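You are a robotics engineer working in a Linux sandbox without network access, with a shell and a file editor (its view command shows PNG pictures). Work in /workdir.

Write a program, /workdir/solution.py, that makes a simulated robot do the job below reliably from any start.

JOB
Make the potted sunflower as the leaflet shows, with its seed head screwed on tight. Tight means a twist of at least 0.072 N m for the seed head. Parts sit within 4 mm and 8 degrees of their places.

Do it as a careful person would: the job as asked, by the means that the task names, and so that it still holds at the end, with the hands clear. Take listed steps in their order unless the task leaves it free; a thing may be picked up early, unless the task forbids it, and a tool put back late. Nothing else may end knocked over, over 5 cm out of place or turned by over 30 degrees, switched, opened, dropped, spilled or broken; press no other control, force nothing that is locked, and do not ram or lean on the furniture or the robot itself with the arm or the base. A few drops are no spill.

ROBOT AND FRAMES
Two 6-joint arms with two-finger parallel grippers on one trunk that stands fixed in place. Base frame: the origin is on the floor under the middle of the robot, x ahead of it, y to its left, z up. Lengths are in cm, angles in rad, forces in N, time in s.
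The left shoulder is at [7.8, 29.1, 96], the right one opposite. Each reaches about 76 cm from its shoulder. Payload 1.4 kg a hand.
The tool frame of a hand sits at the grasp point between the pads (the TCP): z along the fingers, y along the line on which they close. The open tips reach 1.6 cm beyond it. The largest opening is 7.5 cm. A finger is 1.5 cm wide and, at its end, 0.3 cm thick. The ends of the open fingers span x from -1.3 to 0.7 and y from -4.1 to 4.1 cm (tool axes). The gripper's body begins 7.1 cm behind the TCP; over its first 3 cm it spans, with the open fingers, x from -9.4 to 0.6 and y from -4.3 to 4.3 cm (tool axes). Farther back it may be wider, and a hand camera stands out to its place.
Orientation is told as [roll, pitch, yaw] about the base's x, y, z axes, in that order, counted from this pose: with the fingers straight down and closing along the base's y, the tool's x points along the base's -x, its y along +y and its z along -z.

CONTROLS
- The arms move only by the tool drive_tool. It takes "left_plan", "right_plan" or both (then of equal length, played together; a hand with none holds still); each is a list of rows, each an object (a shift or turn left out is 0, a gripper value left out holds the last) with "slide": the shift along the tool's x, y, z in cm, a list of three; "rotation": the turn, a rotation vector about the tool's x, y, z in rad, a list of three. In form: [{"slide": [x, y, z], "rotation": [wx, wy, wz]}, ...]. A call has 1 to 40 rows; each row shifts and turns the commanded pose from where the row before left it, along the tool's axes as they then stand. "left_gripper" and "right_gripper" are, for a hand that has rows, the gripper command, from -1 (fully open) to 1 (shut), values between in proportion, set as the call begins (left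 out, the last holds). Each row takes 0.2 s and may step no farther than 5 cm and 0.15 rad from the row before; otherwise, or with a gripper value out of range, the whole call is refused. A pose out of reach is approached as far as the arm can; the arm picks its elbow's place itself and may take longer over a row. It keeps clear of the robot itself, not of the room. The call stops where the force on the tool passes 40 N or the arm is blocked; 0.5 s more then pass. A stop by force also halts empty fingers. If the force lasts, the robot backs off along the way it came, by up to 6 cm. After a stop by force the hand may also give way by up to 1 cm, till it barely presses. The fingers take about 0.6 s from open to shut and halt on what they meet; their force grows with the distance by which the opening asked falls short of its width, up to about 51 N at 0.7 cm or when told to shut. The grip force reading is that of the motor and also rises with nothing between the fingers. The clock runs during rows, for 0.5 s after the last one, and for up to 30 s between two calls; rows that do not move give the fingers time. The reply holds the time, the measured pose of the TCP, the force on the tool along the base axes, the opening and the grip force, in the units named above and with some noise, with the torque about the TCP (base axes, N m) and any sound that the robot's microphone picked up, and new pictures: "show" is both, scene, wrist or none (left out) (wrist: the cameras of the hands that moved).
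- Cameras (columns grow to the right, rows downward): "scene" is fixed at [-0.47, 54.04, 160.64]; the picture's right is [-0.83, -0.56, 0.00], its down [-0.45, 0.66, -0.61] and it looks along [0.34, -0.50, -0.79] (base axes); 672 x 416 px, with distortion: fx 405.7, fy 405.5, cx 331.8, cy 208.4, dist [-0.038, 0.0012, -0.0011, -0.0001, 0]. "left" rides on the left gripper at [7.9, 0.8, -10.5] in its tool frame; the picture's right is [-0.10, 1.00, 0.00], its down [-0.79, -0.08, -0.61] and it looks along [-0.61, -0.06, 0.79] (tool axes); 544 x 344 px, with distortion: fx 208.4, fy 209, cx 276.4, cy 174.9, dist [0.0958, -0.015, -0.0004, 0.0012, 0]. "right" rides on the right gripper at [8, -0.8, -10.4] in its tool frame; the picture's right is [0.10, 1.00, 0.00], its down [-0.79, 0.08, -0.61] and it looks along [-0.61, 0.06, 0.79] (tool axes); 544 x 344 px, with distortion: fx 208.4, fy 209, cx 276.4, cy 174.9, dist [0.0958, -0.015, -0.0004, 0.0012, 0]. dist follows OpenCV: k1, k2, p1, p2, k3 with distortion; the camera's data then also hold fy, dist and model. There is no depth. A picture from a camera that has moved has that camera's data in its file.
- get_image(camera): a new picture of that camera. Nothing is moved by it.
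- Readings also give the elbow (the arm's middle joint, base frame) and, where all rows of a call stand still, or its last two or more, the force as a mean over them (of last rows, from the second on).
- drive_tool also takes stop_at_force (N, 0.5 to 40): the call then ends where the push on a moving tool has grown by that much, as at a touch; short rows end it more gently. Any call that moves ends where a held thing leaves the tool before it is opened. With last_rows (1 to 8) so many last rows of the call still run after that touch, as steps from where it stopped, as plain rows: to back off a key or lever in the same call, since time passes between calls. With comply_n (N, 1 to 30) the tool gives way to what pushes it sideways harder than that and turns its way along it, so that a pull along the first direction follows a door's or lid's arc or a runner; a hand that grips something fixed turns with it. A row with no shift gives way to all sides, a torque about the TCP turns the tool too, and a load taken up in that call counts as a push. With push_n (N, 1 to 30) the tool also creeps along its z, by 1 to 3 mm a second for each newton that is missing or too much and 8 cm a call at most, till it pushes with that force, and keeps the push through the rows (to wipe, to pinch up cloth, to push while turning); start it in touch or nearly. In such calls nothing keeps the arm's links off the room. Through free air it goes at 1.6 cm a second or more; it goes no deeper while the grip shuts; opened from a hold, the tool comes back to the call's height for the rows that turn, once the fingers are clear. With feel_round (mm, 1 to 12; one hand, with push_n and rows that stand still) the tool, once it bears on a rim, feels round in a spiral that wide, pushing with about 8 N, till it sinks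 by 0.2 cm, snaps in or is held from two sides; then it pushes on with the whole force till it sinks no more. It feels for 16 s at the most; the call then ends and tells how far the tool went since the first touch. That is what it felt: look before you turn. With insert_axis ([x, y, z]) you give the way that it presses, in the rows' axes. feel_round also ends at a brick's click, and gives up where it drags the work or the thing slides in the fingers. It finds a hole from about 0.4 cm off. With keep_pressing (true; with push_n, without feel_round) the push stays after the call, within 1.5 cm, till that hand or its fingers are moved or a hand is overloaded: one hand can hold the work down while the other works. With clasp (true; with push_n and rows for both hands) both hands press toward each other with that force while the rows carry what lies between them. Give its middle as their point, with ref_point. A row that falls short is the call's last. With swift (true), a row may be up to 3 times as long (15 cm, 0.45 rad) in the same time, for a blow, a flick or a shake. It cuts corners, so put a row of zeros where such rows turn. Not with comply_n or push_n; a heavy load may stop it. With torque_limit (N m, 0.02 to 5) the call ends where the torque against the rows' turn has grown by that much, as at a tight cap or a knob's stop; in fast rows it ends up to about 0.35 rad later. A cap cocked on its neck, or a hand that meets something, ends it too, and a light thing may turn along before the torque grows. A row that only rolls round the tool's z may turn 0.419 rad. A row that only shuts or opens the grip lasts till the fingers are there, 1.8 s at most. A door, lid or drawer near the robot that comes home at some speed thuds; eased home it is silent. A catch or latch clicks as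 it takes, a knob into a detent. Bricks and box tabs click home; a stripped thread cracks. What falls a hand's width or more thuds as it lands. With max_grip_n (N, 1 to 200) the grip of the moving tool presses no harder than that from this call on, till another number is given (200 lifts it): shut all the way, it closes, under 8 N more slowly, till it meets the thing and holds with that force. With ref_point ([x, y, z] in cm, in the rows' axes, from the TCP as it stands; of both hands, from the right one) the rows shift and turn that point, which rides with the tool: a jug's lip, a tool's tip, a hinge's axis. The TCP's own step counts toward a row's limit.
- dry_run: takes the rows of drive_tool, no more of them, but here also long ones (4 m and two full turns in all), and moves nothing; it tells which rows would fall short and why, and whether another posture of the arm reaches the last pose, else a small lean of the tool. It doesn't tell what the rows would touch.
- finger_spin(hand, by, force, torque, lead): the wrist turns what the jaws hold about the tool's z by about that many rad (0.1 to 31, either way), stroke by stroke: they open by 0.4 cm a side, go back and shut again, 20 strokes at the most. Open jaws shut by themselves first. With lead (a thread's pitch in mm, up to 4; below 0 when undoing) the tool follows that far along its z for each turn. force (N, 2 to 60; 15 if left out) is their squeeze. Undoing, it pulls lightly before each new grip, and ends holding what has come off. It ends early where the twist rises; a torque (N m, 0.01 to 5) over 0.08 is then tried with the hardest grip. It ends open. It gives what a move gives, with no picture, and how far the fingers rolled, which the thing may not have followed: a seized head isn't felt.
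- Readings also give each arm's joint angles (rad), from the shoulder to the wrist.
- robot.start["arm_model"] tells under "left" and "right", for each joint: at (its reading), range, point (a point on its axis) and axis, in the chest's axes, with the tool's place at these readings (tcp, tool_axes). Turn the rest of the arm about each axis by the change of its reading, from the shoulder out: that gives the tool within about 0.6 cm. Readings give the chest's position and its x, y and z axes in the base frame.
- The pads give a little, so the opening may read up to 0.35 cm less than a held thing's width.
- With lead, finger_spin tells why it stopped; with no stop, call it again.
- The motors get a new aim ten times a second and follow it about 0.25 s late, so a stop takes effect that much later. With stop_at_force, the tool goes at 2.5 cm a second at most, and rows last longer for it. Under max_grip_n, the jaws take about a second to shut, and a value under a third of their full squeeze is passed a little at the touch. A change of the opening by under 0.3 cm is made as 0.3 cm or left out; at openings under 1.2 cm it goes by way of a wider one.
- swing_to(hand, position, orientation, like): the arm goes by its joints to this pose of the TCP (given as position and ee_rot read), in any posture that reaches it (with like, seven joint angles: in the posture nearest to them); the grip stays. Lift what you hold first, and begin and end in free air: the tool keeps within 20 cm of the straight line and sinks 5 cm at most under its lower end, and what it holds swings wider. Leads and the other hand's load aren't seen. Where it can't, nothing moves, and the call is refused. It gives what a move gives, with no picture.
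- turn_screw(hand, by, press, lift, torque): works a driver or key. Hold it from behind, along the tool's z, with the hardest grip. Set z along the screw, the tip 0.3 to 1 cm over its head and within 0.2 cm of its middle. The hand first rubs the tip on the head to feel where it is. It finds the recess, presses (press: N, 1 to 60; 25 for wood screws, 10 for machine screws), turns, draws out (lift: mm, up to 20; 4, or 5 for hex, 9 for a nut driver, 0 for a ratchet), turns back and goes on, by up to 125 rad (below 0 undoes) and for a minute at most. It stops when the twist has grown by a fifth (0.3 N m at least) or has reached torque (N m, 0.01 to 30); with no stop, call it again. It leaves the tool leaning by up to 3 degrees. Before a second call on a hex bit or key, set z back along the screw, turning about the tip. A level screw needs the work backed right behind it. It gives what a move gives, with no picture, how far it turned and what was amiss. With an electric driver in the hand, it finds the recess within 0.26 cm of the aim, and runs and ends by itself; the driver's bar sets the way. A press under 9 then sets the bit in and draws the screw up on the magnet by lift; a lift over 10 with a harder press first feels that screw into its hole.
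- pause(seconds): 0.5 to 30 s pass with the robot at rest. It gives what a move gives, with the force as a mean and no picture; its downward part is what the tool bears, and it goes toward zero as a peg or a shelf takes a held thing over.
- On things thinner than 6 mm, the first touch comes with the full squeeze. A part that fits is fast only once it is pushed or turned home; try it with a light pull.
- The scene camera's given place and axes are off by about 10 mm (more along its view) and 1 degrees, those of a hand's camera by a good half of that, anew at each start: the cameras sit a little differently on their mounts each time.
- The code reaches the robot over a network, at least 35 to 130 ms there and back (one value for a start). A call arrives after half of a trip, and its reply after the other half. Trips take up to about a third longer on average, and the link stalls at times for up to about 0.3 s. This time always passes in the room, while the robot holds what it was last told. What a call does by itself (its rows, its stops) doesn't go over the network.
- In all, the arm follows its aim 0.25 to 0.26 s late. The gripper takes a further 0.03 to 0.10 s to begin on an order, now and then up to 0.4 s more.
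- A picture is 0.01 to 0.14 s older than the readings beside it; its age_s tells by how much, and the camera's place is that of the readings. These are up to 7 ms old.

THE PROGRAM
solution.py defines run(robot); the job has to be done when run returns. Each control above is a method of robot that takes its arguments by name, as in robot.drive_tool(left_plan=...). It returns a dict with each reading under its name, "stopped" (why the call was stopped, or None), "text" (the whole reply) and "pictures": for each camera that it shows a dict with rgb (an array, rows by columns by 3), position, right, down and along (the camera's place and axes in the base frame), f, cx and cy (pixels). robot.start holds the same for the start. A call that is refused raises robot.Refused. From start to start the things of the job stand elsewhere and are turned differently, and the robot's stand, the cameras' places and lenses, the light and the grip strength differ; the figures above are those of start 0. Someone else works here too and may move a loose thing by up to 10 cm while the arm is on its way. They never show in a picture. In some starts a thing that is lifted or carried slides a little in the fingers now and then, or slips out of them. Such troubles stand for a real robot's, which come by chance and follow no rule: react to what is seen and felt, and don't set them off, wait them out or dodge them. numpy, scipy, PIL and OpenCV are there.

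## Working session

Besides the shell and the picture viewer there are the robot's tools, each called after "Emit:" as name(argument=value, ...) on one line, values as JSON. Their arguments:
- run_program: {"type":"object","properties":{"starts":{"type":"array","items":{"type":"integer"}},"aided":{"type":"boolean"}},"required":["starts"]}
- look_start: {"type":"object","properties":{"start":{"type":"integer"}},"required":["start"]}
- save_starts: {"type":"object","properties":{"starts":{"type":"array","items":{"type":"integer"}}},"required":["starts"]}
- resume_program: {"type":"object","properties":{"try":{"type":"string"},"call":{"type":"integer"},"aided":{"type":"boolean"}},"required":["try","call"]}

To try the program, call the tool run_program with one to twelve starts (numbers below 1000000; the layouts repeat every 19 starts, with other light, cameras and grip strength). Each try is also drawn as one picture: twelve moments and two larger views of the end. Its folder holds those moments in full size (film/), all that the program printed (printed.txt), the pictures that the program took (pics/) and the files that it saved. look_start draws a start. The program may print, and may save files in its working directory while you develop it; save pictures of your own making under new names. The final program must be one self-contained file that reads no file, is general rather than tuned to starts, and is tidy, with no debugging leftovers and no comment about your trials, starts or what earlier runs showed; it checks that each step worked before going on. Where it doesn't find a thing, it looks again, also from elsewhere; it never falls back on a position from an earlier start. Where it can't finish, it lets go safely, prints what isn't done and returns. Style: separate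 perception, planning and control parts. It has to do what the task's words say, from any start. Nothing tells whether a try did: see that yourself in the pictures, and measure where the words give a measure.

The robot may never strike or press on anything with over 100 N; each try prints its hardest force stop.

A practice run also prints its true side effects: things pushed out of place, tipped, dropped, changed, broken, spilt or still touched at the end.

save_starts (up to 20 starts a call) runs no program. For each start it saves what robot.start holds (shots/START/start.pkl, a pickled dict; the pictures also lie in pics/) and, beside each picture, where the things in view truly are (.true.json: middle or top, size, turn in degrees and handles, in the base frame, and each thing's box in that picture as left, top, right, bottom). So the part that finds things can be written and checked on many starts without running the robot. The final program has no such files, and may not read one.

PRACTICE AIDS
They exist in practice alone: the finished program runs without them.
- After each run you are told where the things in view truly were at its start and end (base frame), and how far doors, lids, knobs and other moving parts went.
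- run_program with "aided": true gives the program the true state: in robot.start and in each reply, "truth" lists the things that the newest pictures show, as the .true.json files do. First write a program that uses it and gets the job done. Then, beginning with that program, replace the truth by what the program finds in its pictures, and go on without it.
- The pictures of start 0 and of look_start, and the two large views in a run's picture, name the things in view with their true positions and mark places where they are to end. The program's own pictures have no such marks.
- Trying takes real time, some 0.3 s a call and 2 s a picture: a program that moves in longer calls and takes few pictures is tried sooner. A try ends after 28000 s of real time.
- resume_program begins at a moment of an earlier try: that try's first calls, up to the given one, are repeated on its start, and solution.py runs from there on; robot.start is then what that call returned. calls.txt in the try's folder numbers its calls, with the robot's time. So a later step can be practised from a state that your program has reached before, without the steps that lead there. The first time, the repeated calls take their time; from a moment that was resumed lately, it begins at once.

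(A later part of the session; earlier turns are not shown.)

```bash
cd /workdir/dev; cat p8_job.py
```

```text
# ==================================================================================== job

# places to look from: reach, azimuth, height, pitch, swivel
SURVEY = ((24, 0.0, 100, 0.0, 0.0), (27, 0.65, 100, 0.15, 0.0), (34, 0.55, 100, 0.55, -0.55),
          (28, -0.25, 99, 0.4, 0.65))
ELSEWHERE = ((32, -0.5, 100, 0.35, 0.0), (42, 0.0, 100, 0.6, 0.0), (46, 0.3, 102, 0.8, 0.5),
             (22, 0.9, 98, -0.1, 0.3), (40, 1.0, 98, 0.3, 0.0))
PINCH_DEPTH = 2.8       # how far each fingertip is sent into the pot's side; the arms' give turns it into force
TURNING_SQUEEZE = 7.0   # N
TIGHT = 0.12            # N m; the twist to be felt, with a margin over the 0.072 asked for


class Job(Hands):
    """The steps of the leaflet, each with its checks."""

    def survey(self):
        """Looks over the bench, calibrates both arms by it and finds all things."""
        body, scene, views = self.body, self.scene, []
        for arm in body.arms:
            if arm.pose[2, 3] < 98:
                body.slide(arm, hand_frame([*arm.pose[:2, 3], 100], 0.0, 0.35), 2.0)
        body.set_opening({arm: FULL_OPENING for arm in body.arms})
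        for index, place in enumerate(SURVEY):
            body.travel({arm: [arm.joints_for(station(arm, *place))] for arm in body.arms})
            views += self.look_both().values()
            if index == 0:
                body.set_opening({arm: 0.0 for arm in body.arms})
                views += self.look_both().values()
        for arm in body.arms:
            calibrate_fingers(arm, [view for view in views if view.arm is arm])
        views = views[2:]
        calibrate_arms(body.arms, views)
        boards, pot = calibrate_arms(body.arms, views), search(POT, views, scene.may_hold)
        if boards is None or pot is None:
            raise Trouble("the boards and the pot are not clearly seen")
        scene.boards, scene.seen[POT] = list(boards), pot
        scene.keep_off_leaflet()
        for kind in SEATS:
            self.note(kind, search(kind, views, scene.may_hold))
        if STEM in scene.seen and stands(STEM, scene.seen[STEM].pose):
            scene.fixtures.append((scene.seen[STEM].pose, (1.1, 1.1), 0.0, 2.7))

    def note(self, kind, sighting):
        """Takes in what a search found.  The stem stands square to its board; the pot takes its plant along."""
        scene = self.scene
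        if sighting and kind is POT:
            shift = (sighting.point - scene.seen[POT].point) * [1, 1, 0]
            for part in (POT, *scene.built):
                scene.seen[part].pose = shifted(scene.seen[part].pose, shift)
        elif sighting:
            if stands(kind, sighting.pose):
                board = min(scene.boards, key=lambda pose: length(pose[:3, 3] - sighting.point))
                sighting.pose = upright(sighting.point, yaw_of(board))
            scene.seen[kind] = sighting
        return sighting

    def find(self, kind, views, places):
        """Looks for a loose thing over the whole bench, from more and more places; tells whether it was found."""
        while len(views) < 3 or not self.note(kind, search(kind, views, self.scene.may_hold)):
            if not places:
                return False
            place = places.pop(0)
            for arm in self.body.arms:
                q, room, _ = self.planner.rate(arm, station(arm, *place)[None])
                if room[0] > 2 and arm not in self.scene.held:
                    self.go(arm, q[0])
                    views.append(self.body.look(arm))
        return True

    def clear_hands(self):
        """Takes both hands home.  A part that is on the plant is left there; any other stays in the hand."""
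        scene = self.scene
        for arm in sorted(self.body.arms, key=lambda arm: self.planner.clearance(arm, arm.q[None])[0]):
            if arm.held_width is None:
                scene.held.pop(arm, None)
            cramped = self.planner.clearance(arm, arm.q[None])[0] < 1.5
            if arm in scene.held and not scene.on_plant(scene.held[arm][0], scene.carried(arm)):
                self.lift(arm, 2.0 * cramped)
            elif arm in scene.held or cramped:
                self.let_go(arm)
            self.rest(arm)

    def face_plant(self, kind):
        """Brings both cameras to see the plant where this part belongs."""
        point = self.scene.seen[POT].point + (STEM_SEAT + (8 if kind is STEM else (SEATS[kind] + STEM_LENGTH) / 2)) * UP
        for arm in self.body.arms:
            self.watch(self.body.other(arm), point, 0.25)

    def take_stock(self, kind):
        """After a mishap: finds the pot, the plant and this part anew."""
        scene, arms = self.scene, self.body.arms
        self.clear_hands()
        views, places = [], list(SURVEY + ELSEWHERE)
        if not self.find(POT, views, places):
            raise Trouble("the pot is nowhere to be seen")
        if kind not in scene.built:
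            scene.seen.pop(kind, None)
        known = kind in scene.built or scene.held or self.find(kind, views, [])
        self.rest(*arms)
        if scene.built or not known:
            self.face_plant(kind)
            close_views = self.sight()
            known = known or self.see_on_plant(kind, close_views)
            self.rest(*arms)
        if not (known or self.find(kind, views, places)):
            raise Trouble(f"the {kind.name} is nowhere to be seen")
        self.rest(*arms)

    def measure_pot(self):
        """Measures the pot and the yaw of its square hole from close by."""
        views = []
        for arm in self.body.arms:
            if arm not in self.scene.held:
                self.go(arm, self.planner.overlook(arm, self.scene.seen[POT].point + SOIL_HEIGHT * UP, 19))
                views.append(self.body.look(arm))
                self.rest(arm)
        pot = measure(POT, views, self.scene.seen[POT].pose, doubt(2, 0.3, 0.005, 0.005), (30, 20, 12, 8, 5, 3))
        if pot.support < SURE:
            raise Trouble("the pot is not where it should be")
        tries = [measure(POT_HOLE, views, upright(pot.point, yaw), doubt(0.3, 0.3, 0.005, 0.2), (4, 3, 2, 2))
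                 for yaw in np.arange(4) * np.pi / 8]
        best = max(tries, key=lambda sighting: sighting.support)
        self.scene.seen[POT] = Sighting(upright([*best.point[:2], TABLE], yaw_of(best.pose)), best.covariance)

    def pull_pot(self, pull, pinches):
        """Draws the pot along between the fingertips of both hands."""
        body, scene = self.body, self.scene

        def poses(shift, out):
            return {arm: shifted(pinch, scene.seen[POT].point + shift + [0, arm.side * out, 0])
                    for arm, pinch in pinches.items()}

        def slide(starts, goals, free):
            body.drive({arm: arm.joints_for(between(starts[arm], goals[arm], 0.6)) for arm in goals}, free)

        for arm, ready in poses(0, 2.2).items():
            self.go_to(arm, ready)
        self.sight()
        drawn = pull + 0.6 * unit(pull)
        slide({arm: arm.pose for arm in pinches}, poses(0, -PINCH_DEPTH), False)
        slide(poses(0, -PINCH_DEPTH), poses(drawn, -PINCH_DEPTH), False)
        print("pinch", [(arm.force, arm.pose[:3, 3]) for arm in pinches])  # dbg
        slide({arm: arm.pose for arm in pinches}, poses(drawn + UP, 3.0), True)
        self.note(POT, Sighting(shifted(scene.seen[POT].pose, pull), scene.seen[POT].covariance))
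        print("pull to", scene.seen[POT].point)  # dbg
        self.rest(*body.arms)

    def fetch_pot(self, kind):
        """Brings the pot, if need be, to where both arms reach over the top of the stem."""
        scene, planner = self.scene, self.planner
        if not (scene.held or scene.built and planner.reach_to(scene.seen[POT].point) < 51):
            pull, pinches = planner.pull()
            if length(pull) > 1.5:
                self.pull_pot(pull, pinches)
                if scene.built:
                    self.take_stock(kind)
        if not scene.built:
            self.measure_pot()

    def take(self, kind):
        """Picks up a part so that it can be carried to its seat, after laying it elsewhere if that takes it."""
        planner, scene = self.planner, self.scene
        way = planner.way_to_seat(kind, scene.seen[kind].pose)
        if not way:
            arm, grip, pose = planner.way_aside(kind)
            print("aside", kind.name, arm.name, pose[:3, 3], pose[:3, 2])  # dbg
            self.grasp(arm, kind, grip)
            self.lift(arm, 5)
            self.set_down(arm, pose @ inverse(scene.held[arm][1]))
            way = planner.way_to_seat(kind, scene.seen[kind].pose)
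        if not way:
            raise Trouble(f"neither hand can take the {kind.name} to its seat")
        arm, grip = way
        print("take", kind.name, arm.name, round(np.arccos(-grip[2, 2]), 2))  # dbg
        self.grasp(arm, kind, grip)
        if not scene.on_plant(kind, scene.carried(arm)):
            self.lift(arm, 5)
        return arm

    def present(self, arm, kind):
        """Holds a part over the plant, and brings the other hand's camera to watch."""
        planner, scene = self.planner, self.scene
        grip, yaw, points = inverse(scene.held[arm][1]), yaw_of(scene.carried(arm)), planner.seat_track(kind)
        if not scene.on_plant(kind, scene.carried(arm)):
            yaw, _ = planner.carrying(arm, kind, grip)
            self.go_to(arm, upright(points[0], yaw) @ grip)
        track = [upright(point, yaw) @ grip for point in points]
        if kind is SEED_HEAD:
            track += [upright(points[1], yaw) @ grip for yaw in planner.sweep(arm, grip, points[1])[::3]]
        self.watch(arm, points[0] - (1 if kind is STEM else 2) * UP, 0.5 if kind is STEM else 0.1, track)

    def read_foot(self, arm):
        """Sees how the held stem's square foot is turned; tells whether that is other than was thought."""
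        views, stem = list(self.sight(pot=POT_HOLE).values()), self.scene.carried(arm)
        tries = [measure(STEM_FOOT, views, stem @ upright(0.0, yaw), doubt(0.1, 0.15, 0.003, 0.1), (3, 2, 2))
                 for yaw in np.arange(6) * np.pi / 12]
        best = max(tries, key=lambda sighting: sighting.support)
        print("foot", [round(t.support, 2) for t in tries], [round(yaw_of(inverse(stem) @ t.pose), 2) for t in tries])  # dbg
        if best.support < tries[0].support + 0.12:
            return False
        self.scene.held[arm] = STEM, inverse(arm.pose) @ stem @ upright(0.0, yaw_of(inverse(stem) @ best.pose))
        return True

    def plant_stem(self, arm):
        """Sets the stem's square foot into the pot's hole, and works it down to the bottom."""
        lead_in = entry_height(STEM) - 0.3
        if self.height_of(arm, STEM) > lead_in - 0.4:
            if self.read_foot(arm):
                self.rest(self.body.other(arm))
                self.present(arm, STEM)
            self.enter(arm, STEM, lead_in, 0.09)
        twists, before = [0.0, 0.09, -0.18, 0.27, -0.36, 0.47, -0.58, 0.29], np.inf
        while twists:
            height = self.height_of(arm, STEM)
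            if height < 0.45:
                return
            twist = twists.pop(0) if height > before - 0.3 else 0.0
            self.place(arm, STEM, max(height - 1.3, -0.3), twist)
            self.sight()
            before = height
            print("stem", twist, apply(inverse(self.scene.mate(STEM)), self.scene.carried(arm)[:3, 3]), self.scene.carried(arm)[:2, 2], arm.force)  # dbg

    def thread_on(self, arm, kind):
        """Passes a part's bore over the stem's tip, and for the leaves over its shoulder, down toward the seat."""
        steps = {STEM_LENGTH: 0.15, STEM_SHOULDER: 0.055} if kind is LEAVES else {STEM_LENGTH: 0.05}
        for step, within in steps.items():
            if step < STEM_LENGTH and self.height_of(arm, kind) > step + 1:
                self.place(arm, kind, step + 0.7)
            if self.height_of(arm, kind) > step - 0.25:
                self.enter(arm, kind, step, within)
        if kind is SEED_HEAD:
            self.start_thread(arm)
        else:
            self.place(arm, kind, SEATS[kind] + (1.6 if kind is LEAVES else 0.2))

    def start_thread(self, arm):
        """Turns the seed head onto its thread as far as the hand goes."""
        head, stem = self.scene.carried(arm), self.scene.seen[STEM]
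        centre = np.r_[(stem.point + head[:3, 3])[:2] / 2, head[2, 3] - 0.1]
        grip = inverse(upright(head[:3, 3], yaw_of(head))) @ arm.pose
        yaws = self.planner.sweep(arm, grip, centre)
        start = yaws.mean() + wrap(yaw_of(head) - yaws.mean())
        self.swing(arm, grip, centre, start, min(yaws[-1], start))

    def seated(self, kind):
        """Whether a part was last seen down on its seat; for the seed head, on its thread."""
        room = {SEED_HEAD: THREAD_START - SEATS[SEED_HEAD] + 0.25, LEAVES: 0.7}.get(kind, 0.35)
        seen = self.scene.seen[kind]
        if np.isfinite(self.scene.over_seat(kind, seen.pose)): print("check", kind.name, round(self.scene.over_seat(kind, seen.pose), 2), round(seen.tilt, 3))  # dbg
        return self.scene.over_seat(kind, seen.pose) < room and seen.tilt < 0.14

    def add(self, kind):
        """Puts one part in its place."""
        scene = self.scene
        if not (kind in scene.seen or scene.held):
            raise Trouble(f"the {kind.name} was not seen")
        if scene.held or not self.seated(kind):
            if scene.held or not scene.on_plant(kind, scene.seen[kind].pose):
                self.fetch_pot(kind)
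            arm = next(iter(scene.held)) if scene.held else self.take(kind)
            self.present(arm, kind)
            self.plant_stem(arm) if kind is STEM else self.thread_on(arm, kind)
            yaw = yaw_of(inverse(scene.mate(kind)) @ scene.carried(arm))
            self.let_go(arm)
            if not (self.see_on_plant(kind, self.look_both(), yaw) and self.seated(kind)):
                raise Trouble(f"the {kind.name} is not seen on its seat")
            self.rest(arm, self.body.other(arm))
        scene.built.append(kind)

    def tighten(self, kind):
        """Screws the seed head down, stroke by stroke, till the twist is felt."""
        body, scene, planner = self.body, self.scene, self.planner
        self.fetch_pot(kind)
        centre = scene.seen[kind].point
        grips = [shifted(grip_frame(kind, 0.0, pitch), -0.25 * UP) for pitch in (0.5, 0.6)]
        yaws, arm, grip = max(((planner.sweep(arm, grip, centre), arm, grip) for grip in grips for arm in body.arms),
                              key=lambda way: len(way[0]) - 0.01 * length(way[1].base - centre))
        if len(yaws) < 5:
            raise Trouble("neither hand has room to turn the seed head")
        body.set_opening({arm: 5.5})
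        self.go_to(arm, upright(centre + 4 * UP, yaws[0]) @ grip)
        self.watch(arm, centre, 0.1, [upright(centre, yaw) @ grip for yaw in yaws[::3]])
        marks, free_twists = np.linspace(yaws[0], yaws[-1], 5), []
        for stroke in range(int(40 / (yaws[0] - yaws[-1]))):
            for attempt in range(4):
                self.sight()
                centre = scene.seen[kind].point
                goal = upright(centre, yaws[0]) @ grip
                miss = goal[:3, 3] - arm.pose[:3, 3]
                if length(miss[:2]) < 0.4 and abs(miss[2]) < 0.25:
                    break
                body.slide(arm, goal, 0.5)
            body.set_opening({arm: 0.0}, TURNING_SQUEEZE)
            row = []  # dbg
            for start, end in zip(marks, marks[1:]):
                self.swing(arm, grip, centre - 0.15 * UP, start, end)
                friction = np.clip(np.median(free_twists), 0, 0.2) if len(free_twists) > 3 else 0.05
                row.append(arm.moment[2])  # dbg
                if arm.moment[2] - friction > 0.75 * TIGHT and body.feel_twist(arm, 5) - friction > TIGHT:
                    print("tight", stroke, np.array(row), friction, scene.over_seat(kind, scene.seen[kind].pose))  # dbg
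                    self.let_go(arm)
                    self.sight()
                    self.rest(arm, body.other(arm))
                    return
                free_twists.append(arm.moment[2])
            print("stroke", stroke, attempt, miss, np.array(row), arm.opening, round(scene.over_seat(kind, scene.seen[kind].pose), 2))  # dbg
            body.ease(arm)
            body.set_opening({arm: 5.5})
            self.swing(arm, grip, centre, yaws[-1], yaws[0], free=True)
        raise Trouble("the seed head did not come tight")

    def persist(self, step, kind):
        """Does a step with a part; after a mishap it takes stock and tries again."""
        for attempt in range(6):
            try:
                if attempt:
                    self.take_stock(kind)
                return step(kind)
            except Trouble as trouble:
                print(f"Trying again: {trouble}.")
        raise Trouble(f"it kept going wrong with the {kind.name}")

    def steps(self):
        return ([self.survey] + [lambda kind=kind: self.persist(self.add, kind) for kind in SEATS]
                + [lambda: self.persist(self.tighten, SEED_HEAD)])


def run(robot):
    for step in Job(robot).steps():
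        step()
```

```bash
cd /workdir/dev; cat p7_hands.py
```

```text
# ========================================================================= guided moves

SQUEEZE = 25.0  # N


class Hands:
    """Moves of the hands that are planned round the things and steered by sight."""

    def __init__(self, robot):
        self.body, self.scene = Body(robot), Scene()
        self.planner = Planner(self.body, self.scene)
        self.taken_at = {}  # arm: where its fingers took what they hold

    def go(self, arm, q, ignoring=()):
        if q is None:
            raise Trouble(f"the {arm.name} arm has no room where it is needed")
        if not self.body.travel({arm: self.planner.route(arm, q, ignoring)}):
            raise Trouble(f"the {arm.name} arm was stopped on its way")

    def go_to(self, arm, pose):
        q, room, _ = self.planner.rate(arm, pose[None])
        self.go(arm, q[0] if room[0] > -1 else None)

    def rest(self, *arms):
        for arm in arms:
            if np.abs(arm.q - self.planner.home[arm]).max() > 0.06:
                self.go(arm, self.planner.home[arm])
            if arm.opening > 0.2 and arm not in self.scene.held:
                self.body.set_opening({arm: 0.0})
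            arm.drift = np.eye(4)

    def watch(self, holder, point, elevation, track=()):
        """Brings the other hand's camera to see point, clear of the holder and of its track of tool poses."""
        arm = self.body.other(holder)
        holder_q = np.array([holder.q, *(holder.solve(pose)[0] for pose in track)])
        self.go(arm, self.planner.watch(arm, point, elevation, holder_q))

    def fit_plant(self, views, unrest=TOUCHED, pot=POT, newest=None, turned=0.0):
        """Fits the plant, what is held and perhaps a new part's guess (kind, pose in its mate) to the views.

        Gives the Sightings, the cameras' poses and the plant's support in the view where it is least.
        """
        things, riders = self.scene.plant(pot, unrest, turned)
        if newest:
            kind, pose = newest
            things[kind] = Sighting(self.scene.mate(kind) @ pose, doubt(0.1, 1.0, 0.05, 0.005 if kind is STEM else 0.2))
            riders.append((kind, pot if kind is STEM else STEM))
        plant = list(things)
        for arm, (kind, _) in self.scene.held.items():
            things[kind] = self.scene.in_fingers(arm, unrest.held)
            riders.append((kind, views[arm]))
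        slack = np.square(unrest.camera) * doubt(1.0, 0.65, 0.022, 0.022)
        found, cameras = measure_together(things, {view: slack for view in views.values()}, unrest.reaches, riders)
        support = min(matched_share([found[kind].outlines[k] for kind in plant]) for k in range(len(views)))
        found[POT] = found.pop(pot)
        return found, cameras, support

    def adopt(self, found, cameras):
        """Takes over a fit of the plant, and corrects the arms by it."""
        for view, camera in cameras.items():
            view.arm.drift = camera @ inverse(view.camera) @ view.arm.drift
        for arm, (kind, _) in self.scene.held.items():
            self.scene.held[arm] = kind, inverse(arm.pose) @ found.pop(kind).pose
        self.scene.seen.update(found)

    def look_both(self):
        return {arm: self.body.look(arm) for arm in self.body.arms}

    def sight(self, unrest=TOUCHED, pot=POT, views=None):
        """Measures the plant and what is held with both cameras; allows for more where that does not fit."""
        views = views or self.look_both()

        def fit(unrest, turned=0.0):
            found, cameras, support = self.fit_plant(views, unrest, pot, turned=turned)
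            return min([support] + [found[kind].support for kind, _ in self.scene.held.values()]), found, cameras

        best = fit(unrest)
        if best[0] < SURE:
            turns = np.linspace(0, np.pi, 8, endpoint=False) if LEAVES in self.scene.built else [0.0]
            wider = max((fit(MOVED, turned) for turned in turns), key=lambda result: result[0])
            print("  wide", self.body.robot.n, round(best[0], 2), round(wider[0], 2))  # dbg
            best = wider if wider[0] > best[0] + 0.08 else best
        if best[0] < LIKELY:
            raise Trouble("the plant, or what is held, is not where it should be")
        self.adopt(*best[1:])
        return views

    def see_on_plant(self, kind, views, yaw=0.0):
        """Looks for a part on the plant's axis, from its seat up; tells whether it is there."""
        turns = np.arange(0, 2 * np.pi / kind.repeats - 0.1, 0.52) if kind.repeats else [0.0]
        for turned, height in product(turns, np.arange(SEATS[kind], entry_height(kind), 1.2)):
            found, cameras, support = self.fit_plant(views, newest=(kind, upright(height * UP, yaw + turned)))
            if min(support, found[kind].support) > SURE:
                self.adopt(found, cameras)
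                return True
        return False

    def observe(self, arm, kind, spread=0.7):
        """Measures a part anew with the camera of the hand that is at it."""
        scene, view, guess = self.scene, self.body.look(arm), self.scene.seen[kind].pose
        if scene.on_plant(kind, guess):
            found, cameras, _ = self.fit_plant({arm: view}, newest=(kind, inverse(scene.mate(kind)) @ guess))
        else:
            loose = doubt(spread, 0.4, 0.01, 0.001) if stands(kind, guess) else doubt(spread, 0.6 * spread, 0.1, 0.1)
            found, cameras = {kind: measure(kind, [view], guess, loose, (16, 11, 7, 4, 3, 2))}, {}
        if found[kind].support < LIKELY:
            raise Trouble(f"the {kind.name} is not where it was")
        self.adopt(found, cameras)
        return found[kind].pose

    def hover(self, arm, point, entry, swing, gap, within, leeway):
        """Makes one move toward holding a carried point, turned by swing, a gap over entry.

        If no move is needed, it gives how far the point has to be dipped to get there.
        """
        body, rise, drift = self.body, point[2] - entry[2], self.body.dip_drift(arm, point)
        miss = (entry - point - drift * rise) * [1, 1, 0]
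        print("line", self.body.robot.n, miss[:2], round(rise, 2), turn_vector(swing).round(3))  # dbg
        if length(miss) > 0.5 or length(turn_vector(swing)) > leeway or rise > gap + 0.85:
            target = entry + (UP - drift) * (gap + 0.1 + min(0.4 * length(miss), 1.0) * (rise < gap + 2))
            body.slide(arm, shifted(turned_about(arm.pose, point, swing), target - point), 0.5)
        elif not 0.2 + 0.5 * length(miss) < rise < gap + 0.5:
            body.dip(arm, point, rise - gap)
        elif length(miss) > within:
            body.trim(arm, point, miss, 0.7 * within)
        else:
            return rise
        return None

    def reach_round(self, arm, kind, grip):
        """Steers the open fingers round a part by sight."""
        for attempt in range(12):
            pose = self.observe(arm, kind)
            goal = pose @ grip
            point, entry = apply(arm.pose, FINGERTIP), apply(goal, FINGERTIP)
            miss = turn(-UP * heading_of(goal[:3, 1])) @ (point - entry)
            room = np.array([0.5, 0.4, 0.6] if stands(kind, pose) else [0.45, 0.8 if kind is STEM else 0.25, 0.2])
            room[2] += 0.25 * (arm.force[2] > 3)
            if np.all(np.abs(miss) < room * (1 + 0.05 * attempt)):
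                print("  pick", attempt, miss, arm.force)  # dbg
                return
            if stands(kind, pose):
                self.body.slide(arm, backed_off(kind, pose, grip, 1.7 * (length(miss) > 3)), 0.5)
            else:
                rise = self.hover(arm, point, entry, goal[:3, :3] @ arm.pose[:3, :3].T, 0.9, 0.15, 0.15)
                if rise:
                    self.body.dip(arm, point, rise)
        raise Trouble(f"the fingers could not be brought round the {kind.name}")

    def grasp(self, arm, kind, grip):
        """Takes hold of a part."""
        body, scene = self.body, self.scene
        body.set_opening({arm: 3.4 if kind is STEM else 2 * kind.radius + 1.5})
        self.go_to(arm, backed_off(kind, scene.seen[kind].pose, grip, 4.5))
        self.reach_round(arm, kind, grip)
        body.set_opening({arm: 0.0}, SQUEEZE)
        if not (0.6 < arm.opening < 1.8 if kind is STEM else -0.6 < arm.opening - 2 * kind.radius < 0.3):
            raise Trouble(f"the fingers did not close on the {kind.name}")
        scene.held[arm] = kind, inverse(arm.pose) @ self.observe(arm, kind, 0.3)
        print("  corner", turn(-UP * yaw_of(grip)) @ apply(inverse(scene.held[arm][1]), FINGER_CORNER), arm.opening)  # dbg
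        arm.held_width, self.taken_at[arm] = arm.opening, arm.pose
        del scene.seen[kind]

    def let_go(self, arm):
        """Opens the fingers and draws them back along themselves, as far as the arm's reach allows."""
        body, scene = self.body, self.scene
        body.ease(arm)
        if arm in scene.held:
            scene.seen[scene.held[arm][0]] = scene.in_fingers(arm, 0.3)
            del scene.held[arm]
        body.set_opening({arm: min(arm.opening + 1.8, FULL_OPENING)})
        body.drive({arm: arm.solve(between(arm.pose, arm.pose @ frame(origin=[0, 0, -4.5]), 0.6))[0]})

    def lift(self, arm, height):
        self.body.drive({arm: arm.solve(between(arm.pose, shifted(arm.pose, height * UP), 0.5))[0]})

    def set_down(self, arm, pose):
        """Lowers the hand to this pose and lets go of what it holds."""
        self.go_to(arm, shifted(pose, 5 * UP))
        self.body.slide(arm, pose, 0.4, free=False)
        self.let_go(arm)
        self.rest(arm)

    def place(self, arm, kind, height, twist=0.0):
        """Slides the held part, upright, to this height on its mate's axis."""
        part, mate = self.scene.carried(arm), self.scene.mate(kind)
        swing = turn(UP * twist) @ turn_onto(part[:3, 2], mate[:3, 2])
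        goal = shifted(turned_about(arm.pose, part[:3, 3], swing), apply(mate, height * UP) - part[:3, 3])
        self.body.slide(arm, goal, 0.3, free=False)

    def height_of(self, arm, kind):
        """How high the held part is in its mate's frame."""
        return apply(inverse(self.scene.mate(kind)), self.scene.carried(arm)[:3, 3])[2]

    def line_up(self, arm, kind, height, within, offset, twist):
        """Brings the held part over this height on its mate's axis; gives how far over it is."""
        for attempt in range(16):
            self.sight(STILL if attempt else TOUCHED, POT_HOLE if kind is STEM else POT)
            part, mate = self.scene.carried(arm), self.scene.mate(kind)
            spin = wrap(yaw_of(mate) + twist - yaw_of(part), np.pi / 2) if kind is STEM else 0.0
            rise = self.hover(arm, part[:3, 3], apply(mate, height * UP) + offset,
                              turn(UP * spin) @ turn_onto(part[:3, 2], mate[:3, 2]),
                              0.65, within * (1 + 0.06 * attempt), 0.04 + 0.004 * attempt)
            if rise:
                return rise
        raise Trouble(f"the {kind.name} could not be lined up")

    def enter(self, arm, kind, height, within):
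        """Sets the held part into, or over, the opening at this height of its mate, till it has sunk in."""
        sink = 0.25 if kind is SEED_HEAD else 0.4
        for attempt, twist in enumerate((0.0, 0.1, -0.1, 0.25, -0.25, 0.45, -0.45, 0.7)):
            offset = 0.06 * (attempt > 1) * (kind is not STEM) * level(2.4 * attempt) * np.sqrt(attempt)
            rise = self.line_up(arm, kind, height, within, offset, twist)
            self.body.dip(arm, self.scene.carried(arm)[:3, 3], rise + sink + 0.5)
            self.sight()
            depth = height - self.height_of(arm, kind)
            print("dip", height, apply(inverse(self.scene.mate(kind)), self.scene.carried(arm)[:3, 3]), arm.force)  # dbg
            if depth > sink:
                return
            self.body.dip(arm, self.scene.carried(arm)[:3, 3], -0.6 - max(depth, 0))
        raise Trouble(f"the {kind.name} would not go in")

    def swing(self, arm, grip, centre, start, end, free=False):
        """Turns a hand with this grip about the vertical through centre, from one yaw to another."""
        yaws = np.linspace(start, end, int(abs(end - start) / 0.1) + 2)[1:]
        path = arm.joints_for(np.array([upright(centre, yaw) @ grip for yaw in yaws]))
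        if not self.body.drive({arm: path}, free):
            raise Trouble(f"the {arm.name} hand was stopped in its turn")
```

```bash
cd /workdir/dev; cat p6_plan.py
```

```text
# =============================================================================== planning

FINGERTIP = np.array([0.0, 0.0, 1.6])
FINGER_CORNER = np.array([0.6, 0.0, 1.6])  # the lowest point of a finger that is lifted forward
STEM_SEAT = 5.6                            # height of the planted stem's foot over the table
# the parts in the leaflet's order, with the heights of their seats on the stem
SEATS = {STEM: 0.0, LEAVES: STEM_FLANGE, CALYX: STEM_SHOULDER, LARGE_RING: STEM_SHOULDER + 1.2,
         SMALL_RING: STEM_SHOULDER + 2.7, SEED_HEAD: STEM_SHOULDER + 4.2}
THREAD_START = 19.1                        # where the seed head comes to rest before it is turned
PITCHES = {STEM: (0.9, 0.8, 1.0), SEED_HEAD: (0.5, 0.6, 0.4)}  # of a hand that takes a part to its seat
USUAL_PITCHES, ANY_PITCHES = (0.5, 0.6, 0.7, 0.4), (0.1, 0.3, 0.5, 0.65, 0.8)
PINCHES = ((1.0, 0.95), (1.0, 0.85), (1.0, 1.05), (0.85, 0.95), (0.85, 1.1), (0.7, 1.1))  # slant, pitch
PLATFORM = (upright([2.0, 0.0, 79.0]), (15.5, 46.0), 0.0, 7.5)


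@dataclass
class Unrest:
    """How far things may have moved since they were last seen, and how far off their edges are sought."""
    pot: float
    lean: float
    held: float
    camera: float
    reaches: tuple


STILL = Unrest(0.08, 0.008, 0.1, 0.2, (7, 4, 3, 2, 2))
TOUCHED = Unrest(0.08, 0.03, 0.25, 0.5, (16, 11, 7, 4, 3, 2, 2))
MOVED = Unrest(1.0, 0.03, 0.5, 0.5, (30, 22, 16, 11, 7, 4, 3, 2, 2))


def entry_height(kind):
    """The height, in its mate's frame, at which a part first meets its mate."""
    return SOIL_HEIGHT - STEM_SEAT if kind is STEM else STEM_LENGTH


def stands(kind, pose):
    """Whether this is the stem on its foot, which is met from the side; all else is met from above."""
    return kind is STEM and pose[2, 2] > 0.8


def hand_spheres(opening):
    """Spheres (x, y, z, radius) that fill the hand, in the tool frame."""
    finger = np.array([[0.0, 0.1, 0.8, 0.6], [-0.8, 0.2, -0.6, 1.3], [-0.4, 0.6, -2.6, 1.2],
                       [-2.8, 0.3, -2.8, 1.4], [-0.7, 1.2, -4.8, 1.6], [-3.8, 0.6, -4.8, 1.6],
                       [-7.4, 1.0, -6.6, 1.8]]) + [0, opening / 2, 0, 0]
    palm = [[x, y, -8.8, 2.2] for x in (-1.3, -4.4, -7.5) for y in (-2.8, 0, 2.8)]
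    rest = [[-4.4, 0, -12.5, 3.6], [-4.4, 0, -17, 4.8], [4, 0, -11.5, 1.8], [8, 0, -11.2, 2.1]]
    return np.vstack([finger, finger * [1, -1, 1, 1], palm, rest])


def sample_points(kind):
    """Some points over a part's surface and along its axis."""
    corners = np.vstack(kind.pieces)
    axis = np.outer(np.linspace(0, STEM_LENGTH if kind is STEM else kind.height, 14), UP)
    return np.vstack([corners[::len(corners) // 29], axis])


def blocks_of(kind, pose):
    """Upright rounded blocks (pose, half sizes, corner radius, height) that hold a thing."""
    if kind is POT:
        return [(pose, (0, 0), 5.0, 6.7), (shifted(pose, 6.7 * UP), (0, 0), 5.72, POT_HEIGHT - 6.7)]
    if kind is STEM:
        return [(pose, (0, 0), 0.8, STEM_SHOULDER), (pose, (0, 0), 0.3, STEM_LENGTH)]
    x, y, z = np.abs(np.vstack(kind.pieces)).max(0)
    return [(pose, (x - y, 0), y, z)] if kind is LEAVES else [(pose, (0, 0), x, z)]


def gaps(spheres, blocks):
    """The least distance from each set of spheres, of shape (..., count, 4), to any block."""
    least = np.inf
    for pose, halves, radius, height in blocks:
        local = apply(inverse(pose), spheres[..., :3])
        side = length(np.maximum(np.abs(local[..., :2]) - halves, 0)) - radius - 1e-3
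        end = np.abs(local[..., 2] - height / 2) - height / 2
        distance = np.hypot(np.maximum(side, 0), np.maximum(end, 0)) + np.minimum(np.maximum(side, end), 0)
        least = np.minimum(least, np.min(distance - spheres[..., 3], -1))
    return least


def grip_frame(kind, heading, pitch):
    """The pose, in a part's own frame, of a hand that grips it from this heading."""
    tool = hand_frame(0.0, heading, pitch)
    behind = {STEM: -0.15, SEED_HEAD: 0.25}.get(kind, 0.12)
    return shifted(tool, kind.grip * UP - behind * level(heading) - apply(tool, FINGER_CORNER))


def fallen_grips(pose, any_way):
    """Poses, in a fallen stem's frame, of a hand that grips its thick part: leaning toward the tip, or any way."""
    down = heading_of(-pose[2, :3])
    leans = [(1.1, 0), (1.2, 0), (1.3, 0)]
    leans += any_way * ([(pitch, 0) for pitch in (1.55, 1.85, 2.1)] + [(pitch, np.pi) for pitch in (1.0, 1.3, 1.6, 1.85)])
    tools = [(hand_frame(0.0, down + aside, pitch, roll), down + aside)
             for (pitch, roll), aside in product(leans, (0.0, -0.25, 0.25))]
    return [shifted(tool, 6 * UP + 0.3 * level(heading) - apply(tool, FINGERTIP)) for tool, heading in tools]


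def backed_off(kind, pose, grip, distance):
    """The hand's pose on its way in to a grip."""
    way = level(yaw_of(pose @ grip)) if stands(kind, pose) else UP
    return shifted(pose @ grip, distance * way)


def pinch_frame(side, height, slant, pitch):
    """The pose, from the pot's foot, of shut fingers whose tips touch it behind its middle, too low to tip it."""
    tool = hand_frame(0.0, -side * slant, pitch, -side * 1.0)
    return shifted(tool, 5.0 * level(side * (1.7 - 0.7 * slant)) + height * UP - apply(tool, FINGERTIP))


def station(arm, reach, azimuth, height, pitch, swivel):
    """The tool pose for a place given from the arm's base; azimuth and swivel count toward the middle."""
    point = arm.base + reach * level(-arm.side * azimuth)
    return hand_frame([*point[:2], height], -arm.side * (azimuth + swivel), pitch)


def yaw_of(pose):
    return heading_of(pose[..., :3, 0])


class Scene:
    """What is known of the things: where they were last seen, and which a hand holds."""

    def __init__(self):
        self.boards = []
        self.fixtures = [PLATFORM, (upright([50.0, 0.0, TABLE - 5]), (80.0, 90.0), 0.0, 5.0)]
        self.seen = {}   # kind: Sighting
        self.held = {}   # arm: (kind, its pose in the tool frame)
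        self.built = []  # the parts that are in their places

    def plant(self, pot, unrest, turned):
        """Guesses for the pot, turned by some angle, and for the parts in it; and who rides on whom."""
        foot, spin = np.r_[self.seen[POT].point[:2], TABLE], turn(UP * turned)
        spread = doubt(unrest.pot, 0.02, 0.002, 0.25 * unrest.pot)
        things, riders = {pot: Sighting(upright(foot, yaw_of(self.seen[POT].pose) + turned), spread)}, []
        for kind in self.built:
            if kind is STEM:
                pose = frame(spin @ self.seen[STEM].pose[:3, :3], foot + STEM_SEAT * UP)
                things[STEM] = Sighting(pose, doubt(0.08, 0.03, unrest.lean, 0.005))
            else:
                on_stem, spread = inverse(self.seen[STEM].pose) @ self.seen[kind].pose, doubt(0.02, 0.04, 0.01, 0.03)
                if unrest is not STILL:
                    on_stem = upright((on_stem[2, 3] if kind is SEED_HEAD else SEATS[kind]) * UP, yaw_of(on_stem))
                    spread = doubt(0.04, 0.1, 0.025, 0.15)
                things[kind] = Sighting(things[STEM].pose @ on_stem, spread)
            riders.append((kind, pot if kind is STEM else STEM))
        return things, riders

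    def in_fingers(self, arm, slack):
        """A guess for what a hand holds: it may slide and turn between the pads, but its axis stays midway."""
        kind, pose = self.held[arm]
        nip = apply(pose, apply(inverse(pose), FINGERTIP / 2)[2] * UP)
        pose = arm.pose @ shifted(pose, [0, -0.035 * arm.side - nip[1], 0])
        across, axis = np.outer(arm.pose[:3, 1], arm.pose[:3, 1]), np.outer(pose[:3, 2], pose[:3, 2])
        spread = block_diag(slack ** 2 * (np.eye(3) - across) + 0.03 ** 2 * across,
                            (0.3 * slack) ** 2 * (np.eye(3) - 0.999 * (kind is STEM) * axis))
        carry = lever(pose[:3, 3] - apply(arm.pose, nip))
        return Sighting(pose, carry @ spread @ carry.T)

    def mate(self, kind):
        """The frame in which a part's seat is given: the stem's, or for the stem that of its seat in the pot."""
        if kind is STEM:
            return upright(self.seen[POT].point + STEM_SEAT * UP, yaw_of(self.seen[POT].pose))
        return self.seen[STEM].pose

    def over_seat(self, kind, pose):
        """How far a part at this pose is above its seat; infinite if it is not on the plant's axis."""
        point = apply(inverse(self.mate(kind)), pose[:3, 3])
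        return point[2] - SEATS[kind] if length(point[:2]) < 0.6 else np.inf

    def on_plant(self, kind, pose):
        return self.over_seat(kind, pose) < entry_height(kind) - SEATS[kind] - 0.15

    def carried(self, arm):
        return arm.pose @ self.held[arm][1]

    def keep_off_leaflet(self):
        """The leaflet leans back from just behind the pot; that room is never entered."""
        pot = self.seen[POT].point
        self.fixtures += [(upright(pot + [19 + 0.33 * height, 0, height]), (10.0, 19.0), 0.0, 4.0)
                          for height in range(0, 24, 4)]

    def may_hold(self, point):
        """Whether a thing of the job may be at this point of the table."""
        return point[0] < 68 and gaps(np.r_[point[:2], TABLE + 3.9, 0.0][None], self.fixtures) > 0

    def board_blocks(self):
        return [(pose, (13.5, 9.5), 0.0, BOARD_THICKNESS) for pose in self.boards]

    def board_corners(self):
        return np.array([apply(pose, box((-13.5, 13.5), (-9.5, 9.5), (0,))) for pose in self.boards])

    def thing_blocks(self, ignoring=()):
        return [block for kind, thing in self.seen.items() if kind not in ignoring
                for block in blocks_of(kind, thing.pose)]

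    def blocks(self, ignoring=()):
        return self.fixtures + self.board_blocks() + self.thing_blocks(ignoring)


class Planner:
    """Chooses poses and routes that are in reach and clear of the things and of the other arm."""

    def __init__(self, body, scene):
        self.body, self.scene = body, scene
        self.home = {arm: arm.joints_for(station(arm, 21, -0.15, 102, 0.3, 0.0)) for arm in body.arms}

    def spheres(self, arm, q, opening=None, loaded=True):
        """Spheres that fill the arm, the hand and what it holds, at these joint angles."""
        local = hand_spheres(arm.opening if opening is None else opening)
        if loaded and arm in self.scene.held:
            kind, pose = self.scene.held[arm]
            points = apply(pose, sample_points(kind))
            local = np.vstack([local, np.c_[points, np.full(len(points), 0.4)]])
        pivots = arm.pivots_at(q)
        links = [pivots[..., joint, :] + share * (pivots[..., joint - 1, :] - pivots[..., joint, :])
                 for joint, share in ((4, 0), (3, 0), (3, 0.25), (3, 0.5), (3, 0.75), (2, 0), (2, 0.3))]
        centres = np.concatenate([apply(arm.pose_at(q), local[:, :3]), np.stack(links, -2)], -2)
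        radii = np.broadcast_to(np.r_[local[:, 3], [5.5] * len(links)], centres.shape[:-1])
        return np.concatenate([centres, radii[..., None]], -1)

    def clearance(self, arm, q, ignoring=(), opening=None, other_q=None, loaded=True):
        """The arm's least distance from the things and the other arm, for each row of q."""
        own = self.spheres(arm, q, opening, loaded)
        other = self.body.other(arm)
        theirs = self.spheres(other, other.q if other_q is None else other_q).reshape(-1, 4)
        apart = (cdist(own[..., :3].reshape(-1, 3), theirs[:, :3]) - theirs[:, 3]).min(1)
        apart = apart.reshape(own.shape[:-1]) - own[..., 3]
        return np.minimum(gaps(own, self.scene.blocks(ignoring)), apart.min(-1) - 1.0)

    def rate(self, arm, poses, ignoring=(), **options):
        """Joint angles for poses, their clearance (below 0 if out of reach) and the joints' spare travel."""
        seed = np.zeros(poses.shape[:-2] + (6,)) + [0, 0.5, 1.4, 1.0, 1.57, 0]
        seed[..., 0] = arm.heading_to(poses[..., :3, 3])
        q, arrived = arm.solve(poses, seed)
        room = np.full(arrived.shape, -9.0)
        if arrived.any():
            room[arrived] = self.clearance(arm, q[arrived], ignoring, **options)
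        spare = np.minimum(q - arm.chain.low, arm.chain.high - q) - JOINT_MARGIN
        return q, room, spare.min(-1)

    def route(self, arm, goal, ignoring=()):
        """Waypoints of joint angles to goal: straight there, or by way of poses higher up and farther back."""
        ends = np.array([arm.q, goal])
        tight = np.minimum(self.clearance(arm, ends, ignoring), 2.5)
        tips = arm.pose_at(ends)[:, :3, 3]

        def legs(starts, stops):
            """For each leg: its length, plus a price for coming near things."""
            q = np.linspace(starts, stops, 16, axis=1)
            points = arm.pose_at(q)[..., :3, 3]
            wanted = np.minimum(2.5, np.min(tight + 0.2 * length(points[..., None, :] - tips), -1))
            short = np.max(wanted - self.clearance(arm, q, ignoring), -1).clip(0)
            return length(np.diff(points, axis=1)).sum(-1) + 8 * length(stops - starts) + 40 * short, short

        price, short = legs(ends[:1], ends[1:])
        if short[0] < 0.25:
            return [goal]
        options = [(price[0], short[0], [goal])]
        vias = []
        for q, pose in zip(ends, arm.pose_at(ends)):
            back = -level(arm.heading_to(pose[:3, 3]))
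            shifts = [rise * UP + retreat * back for rise, retreat in
                      ((5, 0), (12, 0), (2, 7), (8, 8), (18, 6), (8, 16), (22, 16), (0, 13))]
            vias.append(arm.solve(np.array([shifted(pose, shift) for shift in shifts]), q)[0])
        first, last = np.vstack([ends[:1], vias[0]]), np.vstack([ends[1:], vias[1]])
        out, home = legs(ends[[0] * len(first)], first), legs(last, ends[[1] * len(last)])
        for i, via in enumerate(first):
            if out[1][i] < 1.5:
                across = legs(np.tile(via, (len(last), 1)), last)
                options += [(out[0][i] + across[0][j] + home[0][j], max(out[1][i], across[1][j], home[1][j]),
                             [via, last[j], goal]) for j in range(len(last))]
        _, short, waypoints = min(options, key=lambda option: option[0])
        if short > 1.8:
            raise Trouble(f"there is no clear way for the {arm.name} arm")
        return waypoints

    def camera_poses(self, arm, point, azimuths, distances, elevations, sides, rises):
        """Tool poses whose camera has point that far to the side of, and above, the middle of its view."""
        poses = []
        for azimuth, distance, elevation, side, rise in product(azimuths, distances, elevations, sides, rises):
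            pose = hand_frame(0.0, azimuth + side, 0.914 - elevation - rise)
            camera = point + distance * (np.sin(elevation) * UP - np.cos(elevation) * level(azimuth))
            poses.append(shifted(pose, camera - apply(pose, inverse(arm.grip)[:3, 3])))
        return np.array(poses)

    def best(self, arm, poses, merits, ignoring=(), least_room=1.0, **options):
        """The joint angles of the pose with the most merit and room, or None."""
        q, room, spare = self.rate(arm, poses, ignoring, **options)
        score = np.where(room > least_room, merits + 0.3 * np.minimum(room, 3) + 2 * np.minimum(spare, 0.15), -np.inf)
        return q[np.argmax(score)] if np.isfinite(score.max()) else None

    def overlook(self, arm, point, distance):
        """Joint angles that look down on point from about this distance, with shut fingers out of the way."""
        azimuths = arm.heading_to(point) + np.linspace(-0.9, 0.9, 7)
        poses = self.camera_poses(arm, point, azimuths, distance * np.array([1, 1.2, 1.5]), (0.6, 0.8, 1.0),
                                  (0,), (-0.35,))
        sight = apply(poses, inverse(arm.grip)[None, :3, 3])[:, 0] - point
        return self.best(arm, poses, 2 * unit(sight)[:, 2] - 3 * length(sight) / distance, least_room=2.0)

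    def watch(self, arm, point, elevation, holder_q):
        """Joint angles from which this arm sees point from the side of the other one, clear of its holder_q."""
        across = unit((self.body.other(arm).camera_at(holder_q[0])[:3, 3] - point) * [1, 1, 0])
        azimuths = arm.heading_to(point) + np.linspace(-0.6, 0.9, 7) * -arm.side
        poses = self.camera_poses(arm, point, azimuths, (16, 18, 21, 25, 30), elevation + np.array([-0.15, 0, 0.15]),
                                  (-0.45, 0.45), (-0.15,))
        sight = apply(poses, inverse(arm.grip)[None, :3, 3])[:, 0] - point
        apart = angle_between(sight * [1, 1, 0], across)
        merits = 4 * np.sin(apart) - 0.2 * length(sight) - 2 * np.abs(np.arcsin(unit(sight)[:, 2]) - elevation)
        return self.best(arm, poses, merits, least_room=2.0, other_q=holder_q, opening=0.0)

    def reach_to(self, points):
        """How far points are from the farther arm."""
        return np.max([length((points - arm.base)[..., :2]) for arm in self.body.arms], 0)

    def work_spot(self):
        """A free place between the boards, not close to the parts, where both arms reach over the top of the stem."""
        scene, pot = self.scene, self.scene.seen[POT].point
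        front = np.sort(scene.board_corners()[..., 0])[:, :2].mean()
        spots = np.vstack([pot, *([x, y, TABLE] for x in np.arange(max(front + 3.5, 34), pot[0] - 2)
                                  for y in pot[1] + np.arange(-12, 13) if abs(y - pot[1]) < pot[0] - x)])
        track = np.linspace(np.tile(pot, (len(spots), 1)), spots, 8, axis=1) + 0.8 * UP
        room = gaps(np.concatenate([track, np.full(track.shape[:2] + (1,), 4.6)], -1)[:, 1:],
                    scene.board_blocks() + scene.thing_blocks([POT, *scene.built]))
        crowding = sum(np.maximum(17 - length(spots - thing.point), 0) for kind, thing in scene.seen.items()
                       if kind not in (POT, *scene.built))
        cost = (np.maximum(self.reach_to(spots), 46) + 0.15 * length(spots - pot) + 0.4 * crowding
                + 1.5 * np.maximum(3 - room, 0))
        cost[1:] += np.where(room[1:] < 0.7, np.inf, 2.0)
        return spots[np.argmin(cost)]

    def pull(self):
        """The shift that brings the pot toward its work spot, and each hand's pinch on it."""
        pot = self.scene.seen[POT].point
        whole = (self.work_spot() - pot) * [1, 1, 0]
        for share in (1.0, 0.75, 0.5):
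            pinches = {}
            for arm, height, (slant, pitch) in product(self.body.arms, (2.8, 3.7), PINCHES):
                pinch = pinch_frame(arm.side, height, slant, pitch)
                track = np.array([shifted(pinch, pot + part * share * whole + [0, arm.side * out, 0])
                                  for part, out in product(np.linspace(0, 1, 5), (0, 2.2))])
                if (arm not in pinches and self.rate(arm, track[:2], [POT], opening=0.0)[1].min() > 0.8
                        and self.rate(arm, track, [POT, *self.scene.built], opening=0.0)[1].min() > 0.8):
                    pinches[arm] = pinch
            if len(pinches) == 2:
                return share * whole, pinches
        return np.zeros(3), {}

    def rate_tracks(self, arm, tracks, ignoring, **options):
        """The merit of each track of tool poses: roomy, far from the joints' ends and straight ahead."""
        _, room, spare = self.rate(arm, tracks, ignoring, **options)
        room, spare, first = room.min(-1), spare.min(-1), tracks[..., 0, :, :]
        askew = wrap(heading_of(first[..., :3, 1]) - np.pi / 2 - arm.heading_to(first[..., :3, 3]))
        stretch = np.maximum(length(first[..., :2, 3] - arm.base[:2]) - 47, 0)
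        merits = np.minimum(room, 1.5) + 4 * np.minimum(spare, 0.2) - askew ** 2 - 0.02 * stretch ** 2
        return np.where(room > 0.1, merits, -np.inf)

    def seat_track(self, kind):
        """The points over the plant between which a part is carried by hand."""
        heights = [entry_height(kind) + 2, SEATS[kind] + 1.6 * (kind is LEAVES)]
        return apply(self.scene.mate(kind), np.outer(heights, UP))

    def carrying(self, arm, kind, grip):
        """The yaw at which a part held with this grip is best carried to its seat, and its merit."""
        yaws = yaw_of(self.scene.mate(kind)) + np.arange(0, 6.28, np.pi / 2 if kind is STEM else 0.15)
        yaws = yaws[np.cos(yaws + heading_of(grip[:3, 2]) - arm.heading_to(self.scene.seen[POT].point)) > 0]
        tracks = np.array([[upright(point, yaw) @ grip for point in self.seat_track(kind)] for yaw in yaws])
        merits = self.rate_tracks(arm, tracks, [kind, *self.scene.built], loaded=False, opening=3.0)
        return yaws[np.argmax(merits)], merits.max()

    def sweep(self, arm, grip, centre):
        """The yaws, clockwise, through which a hand with this grip can turn a part that stands at centre."""
        yaws = arm.heading_to(centre) - yaw_of(grip) - np.pi + np.arange(0.9, -0.91, -0.1)
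        poses = np.array([upright(centre, yaw) @ grip for yaw in yaws])
        _, room, spare = self.rate(arm, poses, SEATS, loaded=False, opening=6.0,
                                   other_q=self.home[self.body.other(arm)])
        return yaws[(room > 0.5) & (spare > 0.03)]

    def grips(self, kind, pose, any_way=False):
        """All ways (merit, arm, grip) to take a part that is at this pose, the best first."""
        ignoring = [kind] + self.scene.built * self.scene.on_plant(kind, pose)
        pitches, ways = ANY_PITCHES if any_way else PITCHES.get(kind, USUAL_PITCHES), []
        for arm in self.body.arms:
            if kind is STEM and not stands(kind, pose):
                grips = fallen_grips(pose, any_way)
                flaws = [3 * abs((pose @ grip)[2, 1]) for grip in grips]
            else:
                headings = arm.heading_to(pose[:3, 3]) - yaw_of(pose) + np.linspace(-1.6, 1.6, 17)
                grips = [grip_frame(kind, heading, pitch) for heading in headings for pitch in pitches]
                flaws = [1.5 * abs(pitch - 0.5) for _ in headings for pitch in pitches]
            tracks = np.array([[pose @ grip, backed_off(kind, pose, grip, 4.5), shifted(pose @ grip, 4 * UP)]
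                               for grip in grips])
            merits = self.rate_tracks(arm, tracks, ignoring, opening=2 * kind.radius + 1.4) - flaws
            ways += [(merit, arm, grip) for merit, grip in zip(merits, grips) if np.isfinite(merit)]
        return sorted(ways, key=lambda way: -way[0])

    def way_to_seat(self, kind, pose):
        """The best arm and grip to take a part from this pose to its seat, or None."""
        best, carrying = (-np.inf, None), {}
        for merit, arm, grip in self.grips(kind, pose):
            key = (arm, round(grip[2, 2], 3), round(yaw_of(grip), 3) if kind is STEM else 0)
            if key not in carrying:
                carrying[key] = self.carrying(arm, kind, grip)[1]
            if merit + carrying[key] > best[0]:
                best = merit + carrying[key], (arm, grip)
        return best[1]

    def free_poses(self, arm, kind):
        """Poses on or between the boards in which a part would lie flat, free and handy for an arm; the best first."""
        scene, pose = self.scene, self.scene.seen[kind].pose
        flat = frame(turn_onto(pose[:3, 2], unit(pose[:3, 2] * [1, 1, 0]) if kind is STEM else UP) @ pose[:3, :3])
        flat = shifted(flat, 0.8 * UP - 6 * flat[:3, 2]) if kind is STEM else flat
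        yaws = np.linspace(-1, 1, 7) - heading_of(flat[:3, 2]) if kind is STEM else np.arange(7) * 0.9
        poses = np.array([upright(np.r_[arm.base[:2], TABLE] + reach * level(azimuth), azimuth + yaw) @ flat
                          for reach, azimuth, yaw in product((25, 29, 33, 37), np.linspace(-1, 1, 17), yaws)])
        points = apply(poses, sample_points(kind))
        spheres = np.concatenate([points, np.zeros(points.shape[:2] + (1,))], -1)
        on_board = gaps((spheres * [1, 1, 0, 0] + [0, 0, TABLE, 0])[:, :, None], scene.board_blocks()) < 0
        poses[:, 2, 3] += BOARD_THICKNESS * on_board.any(1)
        room = gaps(spheres, [PLATFORM, *scene.fixtures[2:]] + scene.thing_blocks([kind]))
        corners = scene.board_corners().reshape(-1, 3)
        inside = np.all((points[..., :2] < corners.max(0)[:2]) & (points[..., 1:2] > corners[:, 1].min()), (1, 2))
        merits = np.minimum(room, 3) + 0.1 * np.minimum(room, 12) - 1.5 * (on_board.any(1) != on_board.all(1))
        return [poses[k] for k in np.argsort(-merits) if inside[k] and room[k] > 0.8]

    def way_aside(self, kind):
        """An arm, a grip and a pose on the bench, to move a part to where it can be taken to its seat."""
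        ways = self.grips(kind, self.scene.seen[kind].pose, any_way=True)
        for arm in dict.fromkeys(arm for _, arm, _ in ways):
            grips, poses = [grip for _, taker, grip in ways if taker is arm][:5], self.free_poses(arm, kind)[:150]
            if poses:
                tools = np.array(poses)[:, None] @ np.array(grips)
                fits = self.rate(arm, tools, [kind], opening=2 * kind.radius + 2)[1] > 0.1
                for index in np.flatnonzero(fits.any(1))[:12]:
                    if self.way_to_seat(kind, poses[index]):
                        return arm, grips[np.argmax(fits[index])], poses[index]
        raise Trouble(f"neither hand can take the {kind.name} where it lies")
```

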